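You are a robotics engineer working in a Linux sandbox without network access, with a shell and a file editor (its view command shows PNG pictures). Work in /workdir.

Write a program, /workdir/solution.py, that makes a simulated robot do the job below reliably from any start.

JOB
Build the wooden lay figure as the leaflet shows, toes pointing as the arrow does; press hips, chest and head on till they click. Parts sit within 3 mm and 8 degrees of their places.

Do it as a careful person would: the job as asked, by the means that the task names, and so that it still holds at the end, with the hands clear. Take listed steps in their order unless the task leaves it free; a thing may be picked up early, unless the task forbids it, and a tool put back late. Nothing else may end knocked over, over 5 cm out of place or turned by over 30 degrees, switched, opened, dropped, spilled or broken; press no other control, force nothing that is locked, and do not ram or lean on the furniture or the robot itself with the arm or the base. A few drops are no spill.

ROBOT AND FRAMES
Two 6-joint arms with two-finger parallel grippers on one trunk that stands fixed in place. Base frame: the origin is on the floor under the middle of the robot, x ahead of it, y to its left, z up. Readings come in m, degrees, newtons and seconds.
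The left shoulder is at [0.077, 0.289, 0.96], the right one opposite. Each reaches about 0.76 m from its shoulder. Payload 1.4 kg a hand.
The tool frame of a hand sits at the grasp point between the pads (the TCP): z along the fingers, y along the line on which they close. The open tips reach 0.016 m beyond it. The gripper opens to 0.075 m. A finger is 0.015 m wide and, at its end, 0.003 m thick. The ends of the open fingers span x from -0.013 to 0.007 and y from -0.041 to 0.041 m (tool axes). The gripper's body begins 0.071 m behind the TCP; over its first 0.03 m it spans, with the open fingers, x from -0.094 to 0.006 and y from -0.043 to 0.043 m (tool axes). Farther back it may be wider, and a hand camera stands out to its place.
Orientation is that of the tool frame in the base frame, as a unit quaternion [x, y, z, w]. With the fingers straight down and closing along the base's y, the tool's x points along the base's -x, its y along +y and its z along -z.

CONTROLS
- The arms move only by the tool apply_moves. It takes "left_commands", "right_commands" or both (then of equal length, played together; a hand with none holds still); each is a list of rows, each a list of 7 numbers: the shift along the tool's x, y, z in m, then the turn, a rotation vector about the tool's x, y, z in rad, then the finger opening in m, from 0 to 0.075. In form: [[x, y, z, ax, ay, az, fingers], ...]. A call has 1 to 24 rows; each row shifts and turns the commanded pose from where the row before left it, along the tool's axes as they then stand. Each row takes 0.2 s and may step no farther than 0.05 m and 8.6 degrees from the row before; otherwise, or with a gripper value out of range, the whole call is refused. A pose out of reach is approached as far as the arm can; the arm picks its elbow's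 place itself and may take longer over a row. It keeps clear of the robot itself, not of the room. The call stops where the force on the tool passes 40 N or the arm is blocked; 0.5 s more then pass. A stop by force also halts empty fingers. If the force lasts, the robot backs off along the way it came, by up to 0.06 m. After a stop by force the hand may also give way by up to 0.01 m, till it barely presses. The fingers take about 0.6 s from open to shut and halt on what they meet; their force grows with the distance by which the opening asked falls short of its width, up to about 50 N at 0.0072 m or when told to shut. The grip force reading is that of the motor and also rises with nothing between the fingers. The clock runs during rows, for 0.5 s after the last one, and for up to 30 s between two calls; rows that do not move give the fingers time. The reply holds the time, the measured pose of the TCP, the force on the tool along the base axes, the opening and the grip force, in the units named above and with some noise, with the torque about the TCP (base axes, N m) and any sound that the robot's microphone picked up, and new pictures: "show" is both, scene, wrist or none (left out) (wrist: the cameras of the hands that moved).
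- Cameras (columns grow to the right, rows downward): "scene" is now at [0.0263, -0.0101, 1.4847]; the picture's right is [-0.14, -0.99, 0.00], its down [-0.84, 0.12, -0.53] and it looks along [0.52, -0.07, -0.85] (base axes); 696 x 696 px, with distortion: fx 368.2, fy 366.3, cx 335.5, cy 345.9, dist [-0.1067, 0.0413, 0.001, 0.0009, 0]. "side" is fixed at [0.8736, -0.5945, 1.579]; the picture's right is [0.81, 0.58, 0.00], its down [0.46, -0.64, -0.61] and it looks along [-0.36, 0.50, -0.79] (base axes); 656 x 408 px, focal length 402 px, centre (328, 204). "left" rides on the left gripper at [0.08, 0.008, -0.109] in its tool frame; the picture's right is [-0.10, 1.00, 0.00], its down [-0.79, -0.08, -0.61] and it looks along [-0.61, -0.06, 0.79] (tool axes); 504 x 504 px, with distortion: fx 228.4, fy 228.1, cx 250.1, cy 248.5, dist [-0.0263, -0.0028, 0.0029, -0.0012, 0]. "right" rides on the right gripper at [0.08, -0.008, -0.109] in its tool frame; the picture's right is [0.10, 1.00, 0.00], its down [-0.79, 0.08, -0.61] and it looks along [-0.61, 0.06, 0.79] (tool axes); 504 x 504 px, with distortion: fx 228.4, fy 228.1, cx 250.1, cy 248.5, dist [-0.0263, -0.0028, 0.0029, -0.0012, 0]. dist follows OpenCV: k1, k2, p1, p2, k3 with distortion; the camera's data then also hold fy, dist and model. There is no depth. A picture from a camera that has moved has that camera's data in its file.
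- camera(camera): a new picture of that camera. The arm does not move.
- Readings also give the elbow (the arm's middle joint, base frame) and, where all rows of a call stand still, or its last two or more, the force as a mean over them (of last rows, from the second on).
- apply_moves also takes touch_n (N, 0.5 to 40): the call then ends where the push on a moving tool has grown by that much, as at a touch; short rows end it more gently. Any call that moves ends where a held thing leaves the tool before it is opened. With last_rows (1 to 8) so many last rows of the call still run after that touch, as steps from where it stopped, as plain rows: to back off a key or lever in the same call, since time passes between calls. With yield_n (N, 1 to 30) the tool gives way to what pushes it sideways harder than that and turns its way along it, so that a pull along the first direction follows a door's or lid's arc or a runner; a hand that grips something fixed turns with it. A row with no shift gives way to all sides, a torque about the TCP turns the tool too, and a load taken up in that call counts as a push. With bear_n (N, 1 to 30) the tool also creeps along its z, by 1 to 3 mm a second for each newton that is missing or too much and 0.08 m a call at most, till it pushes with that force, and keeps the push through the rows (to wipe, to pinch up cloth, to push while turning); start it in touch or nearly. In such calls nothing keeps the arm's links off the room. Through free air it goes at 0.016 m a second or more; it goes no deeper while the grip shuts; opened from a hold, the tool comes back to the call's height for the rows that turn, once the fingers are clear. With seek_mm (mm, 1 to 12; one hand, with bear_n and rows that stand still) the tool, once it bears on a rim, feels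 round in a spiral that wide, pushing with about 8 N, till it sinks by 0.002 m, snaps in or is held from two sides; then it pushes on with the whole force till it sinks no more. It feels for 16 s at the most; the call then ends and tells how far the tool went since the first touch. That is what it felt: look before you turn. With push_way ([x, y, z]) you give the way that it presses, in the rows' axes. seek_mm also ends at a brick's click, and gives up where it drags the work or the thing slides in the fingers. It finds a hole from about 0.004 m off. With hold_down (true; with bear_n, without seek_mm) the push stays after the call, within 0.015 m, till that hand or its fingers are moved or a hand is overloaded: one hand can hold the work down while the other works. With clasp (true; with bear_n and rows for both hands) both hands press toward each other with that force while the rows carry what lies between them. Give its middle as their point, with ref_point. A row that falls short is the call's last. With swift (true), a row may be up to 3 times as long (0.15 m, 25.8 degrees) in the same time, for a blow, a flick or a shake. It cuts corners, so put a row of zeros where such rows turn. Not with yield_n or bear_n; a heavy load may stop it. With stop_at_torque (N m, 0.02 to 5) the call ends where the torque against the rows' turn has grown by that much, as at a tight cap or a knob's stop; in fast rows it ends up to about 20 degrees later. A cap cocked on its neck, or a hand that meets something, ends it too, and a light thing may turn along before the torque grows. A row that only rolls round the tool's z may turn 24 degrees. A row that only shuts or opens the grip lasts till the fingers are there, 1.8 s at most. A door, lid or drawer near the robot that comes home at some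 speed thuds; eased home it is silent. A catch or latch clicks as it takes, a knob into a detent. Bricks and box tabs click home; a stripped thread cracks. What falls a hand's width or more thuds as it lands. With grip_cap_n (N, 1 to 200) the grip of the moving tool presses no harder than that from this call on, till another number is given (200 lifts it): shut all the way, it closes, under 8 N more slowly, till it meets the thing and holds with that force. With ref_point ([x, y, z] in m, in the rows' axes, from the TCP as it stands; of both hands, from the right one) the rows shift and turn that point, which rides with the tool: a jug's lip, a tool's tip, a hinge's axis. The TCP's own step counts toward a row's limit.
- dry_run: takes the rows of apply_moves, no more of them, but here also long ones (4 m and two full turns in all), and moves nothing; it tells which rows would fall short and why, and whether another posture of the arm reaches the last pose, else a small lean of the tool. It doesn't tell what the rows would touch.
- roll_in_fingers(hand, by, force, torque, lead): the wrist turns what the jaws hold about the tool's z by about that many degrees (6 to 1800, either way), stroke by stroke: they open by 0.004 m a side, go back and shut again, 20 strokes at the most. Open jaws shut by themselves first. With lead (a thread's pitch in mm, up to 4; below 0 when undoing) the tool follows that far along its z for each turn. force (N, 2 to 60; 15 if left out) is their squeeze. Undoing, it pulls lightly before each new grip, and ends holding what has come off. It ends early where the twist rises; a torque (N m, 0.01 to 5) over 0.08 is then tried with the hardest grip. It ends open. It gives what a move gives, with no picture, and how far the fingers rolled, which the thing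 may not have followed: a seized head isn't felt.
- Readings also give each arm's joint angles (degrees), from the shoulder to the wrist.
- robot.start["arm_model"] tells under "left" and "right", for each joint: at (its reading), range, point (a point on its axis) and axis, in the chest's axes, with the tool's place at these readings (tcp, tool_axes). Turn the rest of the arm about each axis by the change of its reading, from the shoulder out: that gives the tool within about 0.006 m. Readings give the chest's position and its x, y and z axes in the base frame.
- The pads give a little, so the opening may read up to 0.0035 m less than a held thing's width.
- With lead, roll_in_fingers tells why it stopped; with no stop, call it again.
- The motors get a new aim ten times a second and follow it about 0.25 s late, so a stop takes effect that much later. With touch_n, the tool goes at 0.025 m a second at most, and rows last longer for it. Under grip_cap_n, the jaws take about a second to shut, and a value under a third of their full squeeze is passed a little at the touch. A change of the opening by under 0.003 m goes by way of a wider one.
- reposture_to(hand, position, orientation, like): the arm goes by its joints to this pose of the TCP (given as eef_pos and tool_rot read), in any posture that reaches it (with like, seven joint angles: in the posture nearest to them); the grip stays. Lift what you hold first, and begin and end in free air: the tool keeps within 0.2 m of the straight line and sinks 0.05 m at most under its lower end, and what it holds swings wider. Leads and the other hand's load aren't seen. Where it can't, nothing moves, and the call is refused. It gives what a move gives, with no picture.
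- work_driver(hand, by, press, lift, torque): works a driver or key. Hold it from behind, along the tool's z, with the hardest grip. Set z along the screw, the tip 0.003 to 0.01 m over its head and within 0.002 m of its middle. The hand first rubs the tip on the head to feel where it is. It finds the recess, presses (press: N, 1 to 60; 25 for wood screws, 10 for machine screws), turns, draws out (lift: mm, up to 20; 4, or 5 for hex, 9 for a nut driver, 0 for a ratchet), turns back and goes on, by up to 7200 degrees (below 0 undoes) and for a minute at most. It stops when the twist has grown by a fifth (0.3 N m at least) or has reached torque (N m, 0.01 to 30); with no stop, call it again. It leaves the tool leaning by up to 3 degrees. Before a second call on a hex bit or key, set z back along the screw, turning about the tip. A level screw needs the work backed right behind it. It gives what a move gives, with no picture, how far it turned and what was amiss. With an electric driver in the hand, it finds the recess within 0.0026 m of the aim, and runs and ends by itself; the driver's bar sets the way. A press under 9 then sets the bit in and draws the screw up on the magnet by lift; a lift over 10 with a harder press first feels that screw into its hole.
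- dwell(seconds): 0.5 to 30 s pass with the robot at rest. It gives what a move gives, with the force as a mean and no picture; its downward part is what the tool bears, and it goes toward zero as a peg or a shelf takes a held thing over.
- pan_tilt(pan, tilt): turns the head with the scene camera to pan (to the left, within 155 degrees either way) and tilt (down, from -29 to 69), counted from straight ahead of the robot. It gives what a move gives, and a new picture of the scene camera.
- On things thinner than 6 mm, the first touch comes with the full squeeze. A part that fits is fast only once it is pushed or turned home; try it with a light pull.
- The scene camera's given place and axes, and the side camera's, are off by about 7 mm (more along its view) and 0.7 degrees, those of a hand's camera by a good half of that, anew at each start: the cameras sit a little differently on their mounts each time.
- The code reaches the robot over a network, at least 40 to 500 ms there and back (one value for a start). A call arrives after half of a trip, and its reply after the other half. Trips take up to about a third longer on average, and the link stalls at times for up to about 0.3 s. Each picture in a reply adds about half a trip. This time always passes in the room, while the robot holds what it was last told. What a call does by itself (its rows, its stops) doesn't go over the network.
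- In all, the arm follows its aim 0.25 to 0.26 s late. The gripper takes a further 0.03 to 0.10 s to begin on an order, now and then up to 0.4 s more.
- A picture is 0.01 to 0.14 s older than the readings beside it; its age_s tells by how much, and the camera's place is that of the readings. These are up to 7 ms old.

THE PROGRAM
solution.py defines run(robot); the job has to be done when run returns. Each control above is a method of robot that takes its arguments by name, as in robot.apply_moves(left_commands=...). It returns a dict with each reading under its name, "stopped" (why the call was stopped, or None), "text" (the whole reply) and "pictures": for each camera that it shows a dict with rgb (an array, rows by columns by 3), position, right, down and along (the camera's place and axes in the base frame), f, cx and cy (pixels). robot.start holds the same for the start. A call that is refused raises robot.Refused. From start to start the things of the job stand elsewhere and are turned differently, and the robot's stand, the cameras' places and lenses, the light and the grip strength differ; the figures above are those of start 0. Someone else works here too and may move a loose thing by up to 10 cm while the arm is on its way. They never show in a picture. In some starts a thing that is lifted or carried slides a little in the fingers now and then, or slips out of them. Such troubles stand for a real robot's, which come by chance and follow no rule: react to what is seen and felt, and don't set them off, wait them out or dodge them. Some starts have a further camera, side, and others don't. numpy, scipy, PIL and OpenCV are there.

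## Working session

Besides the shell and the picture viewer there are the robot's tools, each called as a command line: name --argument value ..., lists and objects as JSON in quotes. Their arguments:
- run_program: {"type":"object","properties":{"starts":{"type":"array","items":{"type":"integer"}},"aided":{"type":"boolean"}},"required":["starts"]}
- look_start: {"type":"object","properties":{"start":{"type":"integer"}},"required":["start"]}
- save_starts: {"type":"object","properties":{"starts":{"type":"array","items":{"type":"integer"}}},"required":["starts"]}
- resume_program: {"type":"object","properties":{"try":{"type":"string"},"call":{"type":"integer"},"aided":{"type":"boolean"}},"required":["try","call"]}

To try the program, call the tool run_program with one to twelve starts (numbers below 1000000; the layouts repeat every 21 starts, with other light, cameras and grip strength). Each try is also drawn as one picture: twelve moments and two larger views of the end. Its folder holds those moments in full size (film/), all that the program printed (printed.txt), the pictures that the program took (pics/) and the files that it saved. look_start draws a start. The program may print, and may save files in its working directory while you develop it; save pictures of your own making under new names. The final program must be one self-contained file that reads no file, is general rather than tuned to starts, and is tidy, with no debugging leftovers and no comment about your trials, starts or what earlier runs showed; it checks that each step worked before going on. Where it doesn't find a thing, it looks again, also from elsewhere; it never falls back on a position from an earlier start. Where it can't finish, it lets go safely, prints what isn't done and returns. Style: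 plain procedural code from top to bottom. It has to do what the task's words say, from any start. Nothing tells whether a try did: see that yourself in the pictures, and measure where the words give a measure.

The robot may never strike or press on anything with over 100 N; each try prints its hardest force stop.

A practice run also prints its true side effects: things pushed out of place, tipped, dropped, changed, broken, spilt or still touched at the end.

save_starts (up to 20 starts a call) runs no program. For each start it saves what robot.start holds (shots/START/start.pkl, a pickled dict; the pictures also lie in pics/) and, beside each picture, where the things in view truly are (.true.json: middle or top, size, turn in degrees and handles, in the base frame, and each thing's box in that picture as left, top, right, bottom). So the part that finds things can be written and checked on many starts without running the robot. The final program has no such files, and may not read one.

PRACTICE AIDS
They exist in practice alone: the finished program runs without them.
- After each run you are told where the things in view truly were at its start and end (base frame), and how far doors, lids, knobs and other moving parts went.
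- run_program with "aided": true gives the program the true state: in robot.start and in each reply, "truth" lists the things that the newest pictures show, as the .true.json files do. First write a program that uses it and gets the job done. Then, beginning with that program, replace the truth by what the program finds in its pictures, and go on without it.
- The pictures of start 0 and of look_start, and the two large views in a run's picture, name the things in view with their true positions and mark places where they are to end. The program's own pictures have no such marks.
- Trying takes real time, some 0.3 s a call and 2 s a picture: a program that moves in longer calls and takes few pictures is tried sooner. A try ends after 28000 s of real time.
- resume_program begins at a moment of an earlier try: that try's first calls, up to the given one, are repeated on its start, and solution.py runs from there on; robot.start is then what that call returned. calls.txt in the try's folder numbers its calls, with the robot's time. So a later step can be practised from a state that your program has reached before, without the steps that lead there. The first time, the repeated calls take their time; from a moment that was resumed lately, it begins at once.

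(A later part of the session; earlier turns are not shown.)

```bash
cd /workdir; cat src/57_recognise.py src/60_space.py src/65_motion.py
```

```text
# ---------------------------------------------------------------------------------------------------- finding parts

SCAN_LINES, AROUND = (np.arange(10) + .5) / 10, turn(Z, (np.arange(20) + .5) * np.pi / 10)[:, :2, X]
NEARBY = grid(np.arange(-3, 4), np.arange(-3, 4), [0])
CROSS = cv2.getStructuringElement(cv2.MORPH_CROSS, (3, 3))
SIGNS = {LIGHT: np.array([1, 0]), DARK: np.array([0, 1]), BARE: np.array([0, -1])}


def laid_down(shape, T):
    """These orientations, with the shape resting on z = 0 and its middle over the origin."""
    offset = -apply(T, shape.middle)
    offset[..., Z] = -apply(T, shape.points)[..., Z].min(-1, initial=0)
    return shift(offset) @ T


def resting_poses(shape):
    yaws = turn(Z, np.arange(24) * 15 * DEG)
    upright = yaws[:24 // shape.ways if shape.ways else 1]
    return laid_down(shape, np.concatenate([upright] + [yaws @ turn(axis, angle * DEG) for axis, angle in shape.leans]))


def evidence(view):
    """For each pixel, from -1 to 1, how much it speaks for light and for dark wood that no known thing explains."""
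    signs = cv2.dilate(np.dstack(view.material[:2]), CROSS) / np.float32(127.5) - 1
    size = int(view.focal[0] * .06 / max(view.T[Z, 3] - MAT_TOP, .15))
    floor = cv2.morphologyEx(np.uint8((view.material[BARE] < 150) | (view.material[BLACK] > 200)),
                             cv2.MORPH_OPEN, np.ones((size, size)))
    floor = cv2.dilate(floor, np.ones((7, 7)))
    rows, columns = np.nonzero(floor)
    if len(rows):
        floor[rows, columns] = ~on_mat(to_level(view, np.c_[columns, rows], MAT_TOP), .003)
    for thing in present():
        for _, points in thing.shape.pieces:
            piece = outline(view, apply(pose(thing, view.joints), points))
            if piece:
                hull = np.int32(np.round(piece.hull))
                cv2.polylines(cv2.fillConvexPoly(floor, hull, 1), [hull], True, 1, 3)
    signs[floor > 0] = np.minimum(signs[floor > 0], 0)
    return signs


def carve(views, signs):
    """Places on the table where all views that can tell show wood."""
    xs, ys = np.arange(-.3, .33, .002), np.arange(-.49, .55, .002)
    points = apply(pose(world.mat), grid(xs, ys, [.003]))
    wood, bare = np.zeros((2, len(points)), np.float32)
    for view, sign in zip(views, signs):
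        value = sample(cv2.GaussianBlur(sign.max(2), (0, 0), 1), project(view, points)[0])
        shown = cv2.resize(np.uint8(visible(view, points.reshape(len(xs), len(ys), 3)[::4, ::4].reshape(-1, 3), .006))
                           .reshape(-(-len(xs) // 4), -1), (len(ys), len(xs)), interpolation=cv2.INTER_NEAREST).ravel()
        wood += shown * (value > .15)
        bare += shown * (value < -.4)
    solid = (wood >= min(2, len(views))) & (wood > 3 * bare)
    _, _, stats, centres = cv2.connectedComponentsWithStats(np.uint8(solid).reshape(len(xs), len(ys)))
    return [apply(pose(world.mat), np.array([xs[0] + i * .002, ys[0] + j * .002, 0]))
            for (j, i), area in zip(centres[1:], stats[1:, cv2.CC_STAT_AREA]) if area >= 6]


def cover(view, sums, shape, poses, offsets):
    """The evidence inside the shape's outline for each pose and offset, and the outline's area, in square metres."""
    centre = poses[:, :3, 3].mean(0)
    pixels, depth = project(view, centre + np.r_[np.zeros((1, 3)), offsets])
    main, total, areas = SIGNS[shape.pieces[0][0]], 0, []
    for points, sign in [(shape.points, main)] + [(p, .7 * (SIGNS[m] - main)) for m, p in shape.pieces[1:]]:
        flat = project(view, apply(poses, points[::2 * (len(points) // 200) + 1]).reshape(-1, 3))[0].reshape(len(poses), -1, 2)
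        height = np.ptp(flat[..., 1], axis=1)[:, None]
        rows = flat[..., 1].min(1)[:, None] + height * SCAN_LINES
        limits = ((flat @ AROUND.T).max(1)[:, None] - rows[..., None] * AROUND[:, 1]) / AROUND[:, 0]
        left, right = limits[..., AROUND[:, 0] < 0].max(2), limits[..., AROUND[:, 0] > 0].min(2)
        before, through = (sample(sums, np.float32(np.stack([x - .5, rows], -1))[:, None] + np.float32(pixels[1:] - pixels[0])[:, None])
                           for x in (left, right))
        total = total + (through - before).mean(2) @ sign * height
        areas.append((right - left).mean(1) * height[:, 0])
    scale = (depth[0] / view.focal[0]) ** 2
    return total * scale, areas[0] * scale


def best_rest(sights, place, shape):
    """The resting pose near a place that explains most wood, the area that it explains and that area's share."""
    poses = shift(place) @ resting_poses(shape)
    rough = sum(cover(*sight, shape, poses, NEARBY * 4 * MM)[0] for sight in sights[:3])
    keep = np.argsort(-rough.max(1) - (poses[:, Z, Z] > .99) * .1 * rough.max())[:14]
    poses = shift(NEARBY[rough[keep].argmax(1)] * 4 * MM) @ poses[keep]
    fine, areas = zip(*[cover(*sight, shape, poses, NEARBY * 1.3 * MM) for sight in sights])
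    slack = maximum_filter(np.reshape(fine, (len(sights), -1, 7, 7)), (1, 1, 3, 3)).reshape(np.shape(fine))
    score = (.85 * slack + .15 * np.array(fine)).mean(0)
    k, n = np.unravel_index(score.argmax(), score.shape)
    return shift(NEARBY[n] * 1.3 * MM) @ poses[k], score.max(), score.max() / np.mean(areas, 0)[k]


def sights_of(place, views, sums):
    """The sharpest views that show a place, each with its sums of evidence along the rows."""
    probes = place + grid([-.008, .008], [-.008, .008], [.005, .035])
    sights = [(v, s) for v, s in zip(views, sums) if visible(v, probes).all()]
    sights.sort(key=lambda sight: norm(sight[0].T[:3, 3] - place) / sight[0].focal[0])
    return sights[:5]


def set_loose(thing, T, mm, degrees):
    """Anchors a thing as resting on the table, its place known to so many millimetres and degrees."""
    lying = T[Z, Z] < .99
    sigma = spread([mm, mm, .3 + lying], [.2 + 5 * lying, .2 + 5 * lying, degrees * (lying or thing.shape.ways > 0)])
    anchor(thing, 'loose', None, T, sigma, apply(T, thing.shape.middle))


def recognise(views, things):
    """Finds lost things in the views, the ones that explain most wood first."""
    signs = [evidence(v) for v in views]
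    sums = [np.cumsum(s, axis=1) for s in signs]
    options = []
    for place in carve(views, signs):
        place[Z] = level(place)
        sights = sights_of(place, views, sums)
        options += [(*best_rest(sights, place, SHAPES[kind]), kind, place) for kind in {t.kind for t in things} if sights]
    taken = []
    for T, _, share, kind, place in sorted(options, key=lambda option: -option[1] * max(option[2], 0) ** .5):
        thing = next((t for t in things if t.kind == kind and t.state == 'lost'), None)
        if thing and share > .3 and all(norm(place - other) > 0 for other in taken) \
                and sphere_gap(moved(T, thing.shape.spheres), present_spheres()) > -.005:
            set_loose(thing, T, 2.5, 7)
            taken.append(place)
    return len(taken)


# ---------------------------------------------------------------------------------------------------- free space

PEGS = np.array([(x, y, 3, 3) for x, y in [(-95, 340), (-175, 340), (-95, 210), (-175, 210), (-167, -332)]
                 + [(-67, -140 - 50 * i) for i in range(6)]]) * MM
LEAFLET_RIM = np.vstack([chain(LEAFLET[0][a], LEAFLET[0][b], .006, .012) for a, b in ((0, 4), (4, 5), (5, 1))])
TRUNK = [slab((740, -200, 165, -415, 415), (905, -200, 165, -415, 415)), slab((900, -60, 60, -60, 60), (1550, -60, 60, -60, 60))]
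ARM_GAP, TRAVEL_GAP, LEAST_GAP = .025, .02, .003
HOME = {h: joints_for(h, shift(SHOULDER[h]) @ turn(Z, SIDE[h] * 35 * DEG) @ shift(.25, 0, .14) @ aimed(0, 45 * DEG)) for h in HANDS}


def room_spheres(ignore=()):
    return np.vstack([present_spheres(ignore), moved(pose(world.mat), np.r_[PEGS, LEAFLET_RIM])])


def arm_at(hand, q, opening):
    """An arm at one or more postures, as spheres that include the gap that the other arm has to keep."""
    return arm_spheres(hand, true_frames(hand, q), opening).reshape(-1, 4) + [0, 0, 0, ARM_GAP]


def strain(hand, q):
    """A cost that grows near the joints' limits and is infinite beyond them."""
    q = q - world.x[six(OFFSETS[hand])]
    spare = np.nan_to_num(np.minimum(q - LOWEST, HIGHEST - q), nan=-1)
    cost = np.exp(-spare / (np.array([8, 8, 14, 6, 10, 10]) * DEG)).sum(-1) * 2 + .25 * (q[..., 4] ** 2 + .3 * q[..., 5] ** 2)
    return np.where((spare > 0).all(-1), cost, np.inf)


def outside(piece, points):
    planes = piece[1].astype(np.float32)
    return (planes[:, :3] @ points.reshape(-1, 3).T.astype(np.float32) + planes[:, 3:]).max(0).reshape(points.shape[:-1])


def table_gap(points):
    """How far points lie from the leaflet, and above the table and any lost thing that may stand on it."""
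    unseen = max([0] + [t.shape.spheres[:, Z].max() for t in world.things if t.state == 'lost'])
    return np.minimum(points[..., Z] - level(points) - unseen, outside(LEAFLET, apply(inverse(pose(world.mat)), points)))


def clearance(hand, q, opening, spheres, load=NOTHING):
    """For each posture, the smallest gap of the arm and its load to the room and to the spheres."""
    if len(q) > 300:
        return np.concatenate([clearance(hand, some, opening, spheres, load) for some in np.array_split(q, 2)])
    F = true_frames(hand, q)
    cargo = moved(F[:, -1], load)
    coarse = np.concatenate([arm_spheres(hand, F, opening)[:, :-8], cargo], 1)
    gap = (norm(coarse[..., :3] - SHOULDER[hand]) - coarse[..., 3]).min(1) - .08
    for piece in TRUNK:
        gap = np.minimum(gap, (outside(piece, coarse[..., :3]) - coarse[..., 3]).min(1))
    gap = np.minimum(gap, (table_gap(cargo[..., :3]) - cargo[..., 3]).min(1, initial=.05))
    for link, pieces in [(6, hand_pieces(hand, opening))] + [(i, [piece]) for i, piece in ARM_PIECES]:
        corners = np.vstack([c for c, _ in pieces])
        allowance = np.where((link == 6) & (corners[:, Z] > 0), 2 * MM, -4 * MM) + (link == 1)
        gap = np.minimum(gap, (table_gap(apply(F[:, link], corners)) + allowance).min(1))
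        corners = np.r_[corners, load[:, :3]] if link == 6 else corners
        middle, half = (corners.max(0) + corners.min(0)) / 2, np.ptp(corners, axis=0) / 2
        centres = apply(F[:, link], middle)
        squares = np.square(centres).sum(1)[:, None] - 2 * centres @ spheres[:, :3].T + np.square(spheres[:, :3]).sum(1)
        n, m = np.nonzero(squares < np.square(norm(half) + spheres[:, 3] + .03))
        local = np.einsum('ni,nij->nj', spheres[m, :3] - F[n, link, :3, 3], F[n, link, :3, :3])
        near = (abs(local - middle) - half).max(1, initial=-1) < spheres[m, 3] + .04
        n, local, radii = n[near], local[near], spheres[m[near], 3]
        gaps = [(planes[:, :3] @ local.T + planes[:, 3:]).max(0) for _, planes in pieces]
        gaps += [norm(local - s[:3]) - s[3] for s in load if link == 6]
        np.minimum.at(gap, n, np.min(gaps, axis=0) - radii)
    return gap


def pose_costs(hand, tools, opening, spheres):
    """The cost of tool poses by strain and tightness; infinite where they are out of reach or touch something."""
    q = solve(hand, tools)
    cost = strain(hand, q)
    ok = np.isfinite(cost)
    if ok.any():
        gap = clearance(hand, q[ok], opening, spheres)
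        cost[ok] += np.where(gap > LEAST_GAP, 2 * np.exp((LEAST_GAP - gap) / .005), np.inf)
    return cost


def sweep_length(a, b):
    """Roughly how far the farthest part of an arm travels between postures."""
    return norm((a - b) * [.55, .55, .45, .25, .19, .13])


def by_ways(hand, ends, count):
    """Postures that a way between two others may pass through: some regular ones and so many at random."""
    tools = true_frames(hand, ends)[:, -1]
    inward = unit((SHOULDER[hand] - tools[:, :3, 3]) * [1, 1, 0])
    poses = [shift(UP * up + inward * back) @ tools @ shift(0, 0, -out)
             for up, back, out in grid([0, .05, .12, .2], [0, .1], [0, .06])[1:]]
    poses += [shift(SHOULDER[hand]) @ turn(Z, swing * DEG) @ shift(r, 0, z) @ aimed(0, 45 * DEG)[None]
              for swing, r, z in grid(np.arange(-60, 61, 20), [.26, .38], [-.03, .08, .2])]
    steps = (world.random.normal(size=(count, 6)) + np.r_[UP, 0, 0, 0]) * spread(90, 20) * np.linspace(.2, 1, count)[:, None]
    poses += [[nudged(tool, step) for tool in tools] for step in steps]
    vias = np.vstack([solve(hand, np.vstack(poses)), HOME[hand]])
    return vias[np.isfinite(strain(hand, vias))]


def route(hand, goal, opening):
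    """Postures by which the arm reaches the goal, as clear of everything as may be."""
    thing, other = held(hand), OTHER[hand]
    load = moved(inverse(pose(hand)) @ pose(thing), thing.shape.spheres) if thing else NOTHING
    spheres = np.vstack([room_spheres([thing]), arm_at(other, true_joints(other), world.opening[other])])
    ends = np.array([true_joints(hand), goal])
    end_gaps = clearance(hand, ends, opening, spheres, load)
    for gap, growth, count in (TRAVEL_GAP, .2, 0), (.015, .1, 25), (.01, .03, 60), (.006, 0, 90):
        vias = by_ways(hand, ends, count)
        nodes = np.r_[ends, vias[clearance(hand, vias, opening, spheres, load) > gap / 2]]
        off_mat = ~on_mat(true_frames(hand, nodes)[:, -1, :3, 3]) * (.3 if thing else 0)
        lengths = sweep_length(nodes[:, None], nodes) + .05 + off_mat + off_mat[:, None]
        checked = set()
        for _ in range(250):
            total, before = dijkstra(lengths, indices=0, return_predecessors=True)
            if not np.isfinite(total[1]):
                break
            path = [1]
            while path[0]:
                path.insert(0, before[path[0]])
            for a, b in [edge for edge in zip(path, path[1:]) if edge not in checked]:
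                q = np.linspace(nodes[a], nodes[b], int(sweep_length(nodes[a], nodes[b]) / .012) + 2)
                wanted = np.minimum((end_gaps + growth * sweep_length(q[:, None], ends)).min(1) - 2 * MM, gap)
                if (clearance(hand, q, opening, spheres, load) < wanted).any():
                    lengths[a, b] = lengths[b, a] = np.inf
                    break
                checked.add((a, b))
            else:
                return nodes[path[1:]]
    raise NoWay(f'the {hand} arm has no free way')


# ---------------------------------------------------------------------------------------------------- moving

SHAKE = np.outer([1, 1, -.8, -.8, .6, .6, -.45, -.45, .3, .3, -.15, -.15, 0], np.array([.5, .5, -.5, -.7, 1.2, 1.5]) * DEG)
USUAL_SAG = np.array([0, .2, .1, 0, 0, 0]) * DEG


def read_pose(reply, hand):
    T = shift(reply[hand + '_eef_pos'])
    T[:3, :3] = Rotation.from_quat(reply[hand + '_tool_rot']).as_matrix()
    return T


def note(reply):
    """Takes a reply's readings into the estimate."""
    for hand in HANDS:
        q = joints_for(hand, read_pose(reply, hand))
        if not np.isfinite(q).all():
            a, s = np.array(reply[hand + '_joint angles']), -SIDE[hand]
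            q = np.array([s * a[0], a[1], a[3], a[4], s * (a[5] - 90), s * a[6]]) * DEG
        travelled = q - world.joints.get(hand, q)
        age_play(hand, travelled)
        world.sag[hand] = USUAL_SAG + (world.sag[hand] - USUAL_SAG) * np.exp(-norm(travelled) / (40 * DEG))
        world.joints[hand], world.opening[hand] = q, reply[hand + '_opening']
    world.sounds += re.findall('snap|click|pop', str(reply.get('heard')))
    world.reply = reply
    return reply


def command(hand, q, push=None):
    """What to ask of the soft joints for the true posture q, with the tool pushing with the given force."""
    F = frames(hand, q)
    twists = joint_twists(F)
    push = world.push[hand] if push is None else push
    torques = push @ twists[:3] + np.cross(F[-1, :3, 3], push) @ twists[3:]
    return q - world.x[six(OFFSETS[hand])] - world.x[six(PLAYS[hand])] - world.sag[hand] + torques / STIFFNESS


def play(hand, commands, opening=None, pace=1., **options):
    """Leads the arm's command through these joint angles, each taking one row or as many as it needs."""
    world.grip[hand] = world.grip[hand] if opening is None else float(np.clip(opening, 0, WIDEST))
    path = [world.aim[hand]]
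    for q in commands:
        if not np.isfinite(q).all():
            raise Setback(f'the {hand} arm cannot reach')
        tools = frames(hand, np.linspace(path[-1], q, 9))[:, -1]
        steps = np.array([difference(a, b) for a, b in zip(tools[1:], tools)])
        count = int(8 * max(norm(steps[:, :3]).max() / .045, norm(steps[:, 3:]).max() / (8 * DEG)) / pace) + 1
        path += list(np.linspace(path[-1], q, count + 1)[1:])
    tools = frames(hand, np.array(path))[:, -1]
    rows = [[*difference(step, np.eye(4)).tolist(), world.grip[hand]] for step in inverse(tools[:-1]) @ tools[1:]]
    for i in range(0, len(rows), 24):
        reply = note(world.robot.apply_moves(**{hand + '_commands': rows[i:i + 24]}, **options))
        if reply['stopped']:
            world.aim[hand] = world.joints[hand]
            raise Setback(f'the {hand} arm was stopped: {reply["stopped"]}')
    world.aim[hand] = path[-1]


def set_fingers(hand, opening, **options):
    play(hand, [world.aim[hand]], opening, **options)


def travel(hand, goal, opening=None):
    """Takes the arm to a posture by a free way."""
    if opening and clearance(hand, true_joints(hand)[None], opening, room_spheres())[0] < 2 * LEAST_GAP:
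        opening = None
    way = route(hand, goal, opening or world.opening[hand])
    play(hand, [world.aim[hand]] + [command(hand, q) for q in np.repeat(way, 2, axis=0)[:-1]], opening)
    if norm(difference(pose(hand), true_frames(hand, goal)[-1]) / spread(25, 10)) > 1:
        world.aim[hand] = world.joints[hand]
        raise Setback(f'the {hand} arm did not arrive')


def line(hand, start, end, step=.015):
    """Postures along a straight way between two tool poses."""
    change = difference(end, start)
    count = int(max(norm(change[:3]), .2 * norm(change[3:])) / step) + 1
    return solve(hand, np.array([nudged(start, change * k / count) for k in range(1, count + 1)]))


def glide(hand, tool, opening=None, step=.015):
    """Moves the tool straight to a pose."""
    play(hand, [command(hand, q) for q in line(hand, pose(hand), tool, step)], opening)


def settle(hand, tool):
    """Brings the tool exactly to a nearby pose, shaking the joints out of their friction and making up for their sag."""
    goal = solve(hand, tool)
    for shakes in SHAKE, SHAKE[4:], SHAKE[4:], SHAKE[4:]:
        play(hand, command(hand, goal) + shakes)
        miss = pose(hand)[:3, 3] - tool[:3, 3]
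        world.sag[hand] = np.clip(world.sag[hand] + .6 * (true_joints(hand) - goal), -1.5 * DEG, 1.5 * DEG)
        trace('    settle', miss * 1e3)
        if norm(miss * [1, 1, .65]) < 1.1 * MM:
            break


def go_home(*hands):
    """Takes the arms out of the way; the other arm goes first if it bars the way."""
    for hand in hands:
        if sweep_length(true_joints(hand), HOME[hand]) > .04:
            try:
                travel(hand, HOME[hand], None if held(hand) else WIDEST)
            except NoWay:
                for mover in OTHER[hand], hand:
                    travel(mover, HOME[mover], None if held(mover) else WIDEST)


def look(*cameras):
    """New views from the scene camera or from the given hands, with the arms at rest."""
    rows = {h + '_commands': [[0.] * 6 + [world.grip[h]]] for h in HANDS if h in cameras or 'scene' in cameras}
    reply = note(world.robot.apply_moves(**rows, show='scene' if 'scene' in cameras else 'wrist'))
    return [classify(new_view(camera, reply['pictures'][camera])) for camera in cameras]


def behind(eye, points, spheres):
    """Whether any of the spheres stands between the eye and one of the points."""
    rays, offsets = unit(points - eye), spheres[:, :3] - eye
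    along = np.clip(rays @ offsets.T, 0, norm(points - eye)[:, None] - .01)
    return (norm(offsets - along[..., None] * rays[:, None]) < spheres[:, 3]).any()


def viewpoint(hand, probes, preference, spheres, screens=(), hiders=NOTHING):
    """The posture that shows the probes to the hand's camera; preference(directions, distances) is a further cost."""
    target, screens = probes.mean(0), [(pose(world.mat), LEAFLET), *screens]
    swing, tilt, below, distance = grid(np.arange(-90, 91, 15) * DEG, np.arange(-15, 76, 10) * DEG,
                                        np.array([8, 20, 30]) * DEG, [.14, .18, .22, .28, .35, .45]).T
    tools = aimed(heading(target - SHOULDER[hand]) + swing, tilt)
    directions = (tools @ turn(Y, -below))[:, :3, Z]
    eyes = target - directions * distance[:, None]
    q = solve(hand, shift(eyes) @ tools @ shift(-LENS[hand]))
    cost = strain(hand, q) + preference(directions, distance) + (30 * DEG - below)
    order = np.argsort(cost)[:np.isfinite(cost).sum()]
    for some in np.array_split(order, len(order) // 60 + 1):
        for i in some[clearance(hand, q[some], WIDEST, spheres) > TRAVEL_GAP] if len(some) else ():
            if not screened(eyes[i], probes, screens, .004).any() and not behind(eyes[i], probes, hiders):
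                return q[i]
    raise Setback(f'the {hand} hand has no place to look from')
```

```bash
cd /workdir; cat src/70_plan.py src/75_survey.py
```

```text
# ---------------------------------------------------------------------------------------------------- planning grips

PADS = np.array([(0, 0, 7), (2, 0, 12.5)]) * MM
TILTS = np.r_[np.arange(-180, 180, 15), 8, 22, 38, 49, 55] * DEG
SPARE, APPROACH, HOVER, ENGAGED = .02, .055, .025, .012
SNUG = np.array([0, 0, 0, 2 * MM])
REGRIP_COST = 5


def leaflet_steps():
    """The seats in the leaflet's order, each fixed to its base. length is how far the rod or pin stands out beyond it."""
    rigid = new_thing('seat').at

    def step(kind, base, seat, length, press=False):
        return Record(kind=kind, parent=next(t for t in world.things if t.kind == base), T=seat, at=rigid, length=length,
                      press=press, thing=None, clicked=False, good=False, mends=0)
    legs = [step(kind, 'stand', rod @ shift(0, 0, z), LEG_ROD_LENGTH - z)
            for kind, z in (('foot', 0), ('shin', .013), ('knee', .0622), ('thigh', .0762)) for rod in LEG_RODS]
    trunk = [step('hips', 'stand', shift(0, 0, .150), .013, True), step('waist', 'hips', shift(0, 0, .030), .026),
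             step('chest', 'hips', shift(0, 0, .0437), .0123, True), step('head', 'chest', shift(0, 0, .0533), .011, True)]
    arms = [step(kind, 'chest', rod @ shift(0, 0, z), ARM_ROD_LENGTH - z)
            for kind, z in (('upper arm', .009), ('forearm', .051), ('hand', .086)) for rod in ARM_RODS]
    return legs + trunk + arms


def alike(shape):
    """The turns that leave a shape as it is."""
    turns = turn(Z, np.linspace(0, 2 * np.pi, shape.ways or 24, endpoint=False))
    return np.r_[turns, turns @ shift(0, 0, shape.height) @ turn(X, np.pi)] if shape.flips else turns


def grips_of(thing):
    """For each place to grip a thing: tool poses in its frame, by symmetry and tilt, and their costs.
    A foot may also be taken askew, as the closing fingers turn it straight."""
    grips = []
    for point, azimuths, width in thing.shape.grips:
        azimuths = azimuths or (range(0, 360 // thing.shape.ways, 15) if thing.shape.ways else [0])
        azimuth, tilt, pad = grid(np.array(azimuths) * DEG, TILTS, [0, 1]).T
        at, tools = shift(np.array(point) * MM), aimed(azimuth, tilt) @ shift(-PADS[pad.astype(int)])
        holds = alike(thing.shape)[:, None] @ at @ tools
        for askew in (0, 20, 35, 50) if thing.kind == 'foot' and pose(thing)[Z, Z] > .9 else (0,):
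            takes = at @ turn(Z, np.array([[askew], [-askew]]) * DEG) @ tools if askew else holds
            grips.append(Record(point=point, width=width * MM, opening=width * MM + SPARE + .4 * askew * MM, takes=takes, holds=holds,
                                cost=.7 * pad + (askew / 30) ** 2))
    return grips


def worst_costs(hand, stations, opening, spheres):
    """The highest cost, by strain and tightness, met at a series of stations, each an array of tool poses.
    It is infinite where one is out of reach or touches something."""
    postures = np.zeros((len(stations),) + stations[0].shape[:-2] + (6,))
    strains, tightness = np.zeros((2,) + postures.shape[1:-1])
    for q, tools in zip(postures, stations):
        ok = np.isfinite(strains)
        q[ok] = solve(hand, tools[ok])
        strains[ok] = np.maximum(strains[ok], strain(hand, q[ok]))
    for q in postures:
        ok = np.isfinite(strains + tightness)
        if ok.any():
            gap = clearance(hand, q[ok], opening, spheres)
            tightness[ok] = np.maximum(tightness[ok], np.where(gap > LEAST_GAP, 2 * np.exp((LEAST_GAP - gap) / .005), np.inf))
    return strains + tightness


def pick_costs(hand, thing, T, tools, opening):
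    """The costs of taking up, or of putting down, a thing that rests at T with these tool poses."""
    spheres = np.vstack([room_spheres([thing]), moved(T, thing.shape.spheres) - [0, 0, 0, LEAST_GAP]])
    tools = T @ tools
    stations = [tools, tools @ shift(0, 0, -APPROACH), tools @ shift(0, 0, -APPROACH / 2), shift(UP * .03) @ tools]
    return worst_costs(hand, stations, opening, spheres)


def thread_costs(hand, thing, step, tools, width):
    """The costs of threading a thing held with these tool poses, and how far above its seat it has to be let go."""
    seat, spheres, opening = pose(step), room_spheres([thing]) - SNUG, width + SPARE / 2
    engaged = 0 if step.press else max(step.length - ENGAGED, 0)
    heights = np.linspace(step.length + HOVER, engaged, 4)
    cost = worst_costs(hand, [seat @ shift(0, 0, z) @ tools for z in heights], opening, spheres)
    drop, going = np.full(cost.shape, engaged, float), np.isfinite(cost)
    for z in np.array([100, 80, 60, 45, 35, 25, 15, 8, 2]) * MM:
        if z < engaged:
            going[going] = worst_costs(hand, [seat @ shift(0, 0, z) @ tools[going]], opening, spheres) < cost[going] + 2
            drop[going] = z
    ok = np.isfinite(cost)
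    freed = seat @ shift(drop[ok, None] * UP) @ tools[ok]
    cost[ok] = np.maximum(cost[ok], worst_costs(hand, [freed @ shift(0, 0, -z) for z in (.02, .04)], opening, spheres))
    lean = np.arccos(np.clip(-(seat @ tools)[..., Z, Z], -1, 1))
    return cost + drop / .02 + step.press * (lean / (25 * DEG)) ** 2, drop


def free_spots(ignore, radius, count):
    """Places on the mat with room round them, spread over where the hands work best."""
    spots = grid(np.arange(.32, .6, .02), np.arange(-.4, .41, .02), [MAT_TOP])
    spheres = np.vstack([room_spheres(ignore), moved(pose(world.mat), chain((.09, 0, 0), (.09, .4, 0), .04, .02))])
    room = (norm(spots[:, None, :2] - spheres[:, :2]) - spheres[:, 3]).min(1) - radius
    wishes = [(.43, -.17), (.43, .17), (.44, -.3), (.44, .3), (.54, -.12), (.54, .12)][:count]
    cost = np.where(on_mat(spots, -radius - .025) & (room > .012), .3 * np.exp(-room / .025), np.inf)
    return [spots[(cost + norm(spots[:, :2] - wish)).argmin()] for wish in wishes if np.isfinite(cost.min())]


def best_move(ways, takes, puts):
    """The cheapest of the hands and grips, given the costs of taking and of putting for each of them."""
    best = Record(cost=np.inf)
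    for (hand, grip), take, put in zip(ways, takes, puts):
        cost = take.min(0) + put + grip.cost
        k = cost.argmin()
        if cost[k] < best.cost:
            i = take[:, k].argmin()
            best = Record(cost=cost[k], hand=hand, width=grip.width, opening=grip.opening, take=grip.takes[i, k],
                          hold=grip.holds[i % len(grip.holds), k], rest=None)
    return best


def plan_move(thing, put_costs):
    """How to take a thing to its goal, if need be by way of a rest from which it can be gripped better."""
    ways = [(hand, grip) for grip in grips_of(thing) for hand in HANDS]
    takes = [pick_costs(hand, thing, pose(thing), g.takes, g.opening) + shunned(thing, hand, g.takes) for hand, g in ways]
    puts = [put_costs(hand, g) for hand, g in ways]
    best = best_move(ways, takes, puts)
    upright = turn(Z, np.arange(0, 360 // thing.shape.ways, 30) * DEG if thing.shape.ways else np.zeros(1))
    for orientations in upright, turn(Z, np.arange(0, 360, 45) * DEG) @ turn(X, np.pi / 2):
        if best.cost < REGRIP_COST + 3 or thing.kind == 'stand' or (orientations is not upright and np.isfinite(best.cost)):
            break
        for spot in free_spots([thing], .02, 4):
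            rests = shift(spot) @ laid_down(thing.shape, orientations)
            costs = {(hand, g.point): [pick_costs(hand, thing, rest, g.holds, g.opening) for rest in rests]
                     for hand, g in ways if g.takes is g.holds}
            for i, rest in enumerate(rests):
                there = [costs[hand, g.point][i] for hand, g in ways]
                first = best_move(ways, takes, [cost.min(0) for cost in there])
                first.cost = (first.cost + best_move(ways, there, puts).cost) / 2 + REGRIP_COST
                if first.cost < best.cost:
                    best, first.rest = first, rest
    return best


def shunned(thing, hand, tools):
    """A cost for grips like those that have failed on this thing."""
    cost = np.zeros(tools.shape[:-2])
    for failed_hand, failed in thing.failed_grips:
        cost += 3 * (failed_hand == hand) * np.exp(-norm((pose(thing) @ tools - failed)[..., :3, Z]) / .4)
    return cost


def plan_step(steps):
    """The best next move for the open steps of one kind; with two alike, the other is kept in mind."""
    things = [t for t in world.things if t.kind == steps[0].kind and t.state == 'loose']
    known = {}

    def put_costs(j, hand, grip):
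        if (j, hand, grip.point) not in known:
            known[j, hand, grip.point] = thread_costs(hand, things[0], steps[j], grip.holds, grip.width)[0].min(0)
        return known[j, hand, grip.point]
    moves = [[plan_move(t, partial(put_costs, j)) for j in range(len(steps))] for t in things]
    costs = np.minimum([[move.cost for move in row] for row in moves], 100)
    pairs = costs[::-1, ::-1] if costs.shape == (2, 2) else 0
    i, j = np.unravel_index((1.01 * costs + pairs).argmin(), costs.shape)
    if not np.isfinite(moves[i][j].cost):
        raise Setback(f'no grip takes the {steps[0].kind} to its place')
    return things[i], steps[j], moves[i][j]


# ---------------------------------------------------------------------------------------------------- looking round

SURVEY = {'right': [(-.12, -.36, -35, 55), (.08, -.3, 10, 40), (.05, -.12, 40, 50), (-.14, -.14, -20, 70), (-.1, .05, 20, 45)],
          'left': [(-.12, .36, 35, 55), (-.03, .25, -35, 45), (-.16, .12, 20, 70), (-.03, -.02, -10, 40), (-.14, -.14, -25, 50)]}


def look_down(hand, target, swing, dip, distance):
    """A view of a place on the table, from about this side, this steeply and this far."""
    wish = aimed(heading(target - SHOULDER[hand]) + swing, np.pi / 2 - dip)[:3, Z]
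    other = OTHER[hand]
    spheres = np.vstack([room_spheres(), arm_at(other, true_joints(other), WIDEST)])
    travel(hand, viewpoint(hand, target[None], lambda d, r: 5 * norm(d - wish) + 12 * abs(r - distance), spheres), WIDEST)
    return look(hand)[0]


def fit_in_turn(views, sources, rounds):
    """Fits views that were taken one after the other, with the arms moving in between."""
    for view in views:
        for hand in HANDS:
            age_play(hand, np.ones(6))
        fit_outlines([view], sources, rounds)
    for hand in HANDS:
        age_play(hand, np.full(6, 3))
    for view in views:
        place_camera(view)


def survey():
    """Finds the mat and all the parts, and with them the errors of the arms and cameras."""
    for hand in HANDS:
        go_home(hand)
    note(world.robot.pan_tilt(pan=-5, tilt=55))
    scene, = look('scene')
    T, _ = find_mat([scene], on_plane(.6, 0, 0), np.arange(-70, 71, 3) * DEG, .35, .01)
    anchor(world.mat, 'fixed', None, T, spread([15, 15, 0], [0, 0, 2]))
    views = [scene]
    for hand, places in SURVEY.items():
        views += [look_down(hand, apply(T, np.array([x, y, 0])), swing * DEG, dip * DEG, .3) for x, y, swing, dip in places]
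        go_home(hand)
    balance(views)
    views = [classify(view) for view in views]
    recognise(views[:1], world.things[:1])
    loosen(world.things[0], spread([8, 8, 0], 0))
    sources = fingertips, mat_edges, features
    fit_in_turn(views, sources, 8)
    for _ in range(2):
        for thing in world.things:
            thing.state = 'lost'
        recognise(views, world.things)
        world.P[:len(ROBOT_DOUBT), :len(ROBOT_DOUBT)] += np.diag((ROBOT_DOUBT / 3) ** 2)
        loosen(world.mat, spread([5, 5, 0], [0, 0, .5]))
        for thing in present():
            loosen(thing, spread([3, 3, 0], 0))
        fit_in_turn(views, sources, 5)


def hunt(views, thing, sigma):
    """Moves a thing's estimate, by about sigma at most, to where its outline best matches the wood in the views."""
    bare = [cv2.GaussianBlur(view.material[BARE], (0, 0), 1.5) for view in views]
    axes, pivot = pose(thing.parent)[:3, :3], shift(thing.shape.middle)
    for scale in 1, .6, .3, .15:
        steps = world.random.normal(size=(500, 6)) * sigma * scale * np.linspace(0, 1.5, 500)[:, None]
        middle, score = (pose(thing) @ pivot)[:3, 3], -np.square(steps / (sigma + 1e-9)).sum(1) * 20
        for view, image in zip(views, bare):
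            for f in [f for f in features(view) if f.thing is thing and f.material in (LIGHT, DARK, SOMBRE)]:
                points = f.points + (steps[:, None, :3] + np.cross(steps[:, None, 3:], (f.points - middle) @ axes)) @ axes.T
                pixels = project(view, points.reshape(-1, 3))[0].reshape(len(steps), -1, 2)
                score += (sample(image, pixels + 2 * f.normals) - sample(image, pixels - 2 * f.normals)).sum(1)
        thing.T = nudged(thing.T @ pivot, steps[score.argmax()]) @ inverse(pivot)


def refit(views, *doubts):
    """Fits the views, allowing each (thing, sigma) to have moved that much or, if need be, much more.
    Returns the things that cannot be fitted; the estimate then stays as it was."""
    def saved():
        return world.x.copy(), world.P.copy(), [thing.T for thing, _ in doubts]

    def restore(state):
        world.x, world.P = state[0].copy(), state[1].copy()
        for (thing, _), T in zip(doubts, state[2]):
            thing.T = T
        for view in views:
            place_camera(view)

    before, tries, wide = saved(), [], [False] * len(doubts)
    for _ in range(2):
        restore(before)
        for (thing, sigma), search in zip(doubts, wide):
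            if search:
                hunt(views, thing, 10 * sigma)
            loosen(thing, sigma * (5 if search else 1), apply(thing.T, thing.shape.middle))
        fit_outlines(views)
        shown, shares = np.array([support(thing, views) for thing, _ in doubts]).T
        shares[shown < 8] = 1
        tries.append((shares.sum() - .1 * sum(wide), shares, saved()))
        wide = shares < .8
        if not wide.any():
            break
    _, shares, state = max(tries, key=lambda t: t[0])
    misfits = [thing for (thing, _), share in zip(doubts, shares) if share < .55]
    restore(before if misfits else state)
    return misfits


def confirm(views, *doubts):
    for thing in refit(views, *doubts):
        raise Setback(f'the {thing.kind} is not where it should be')
```

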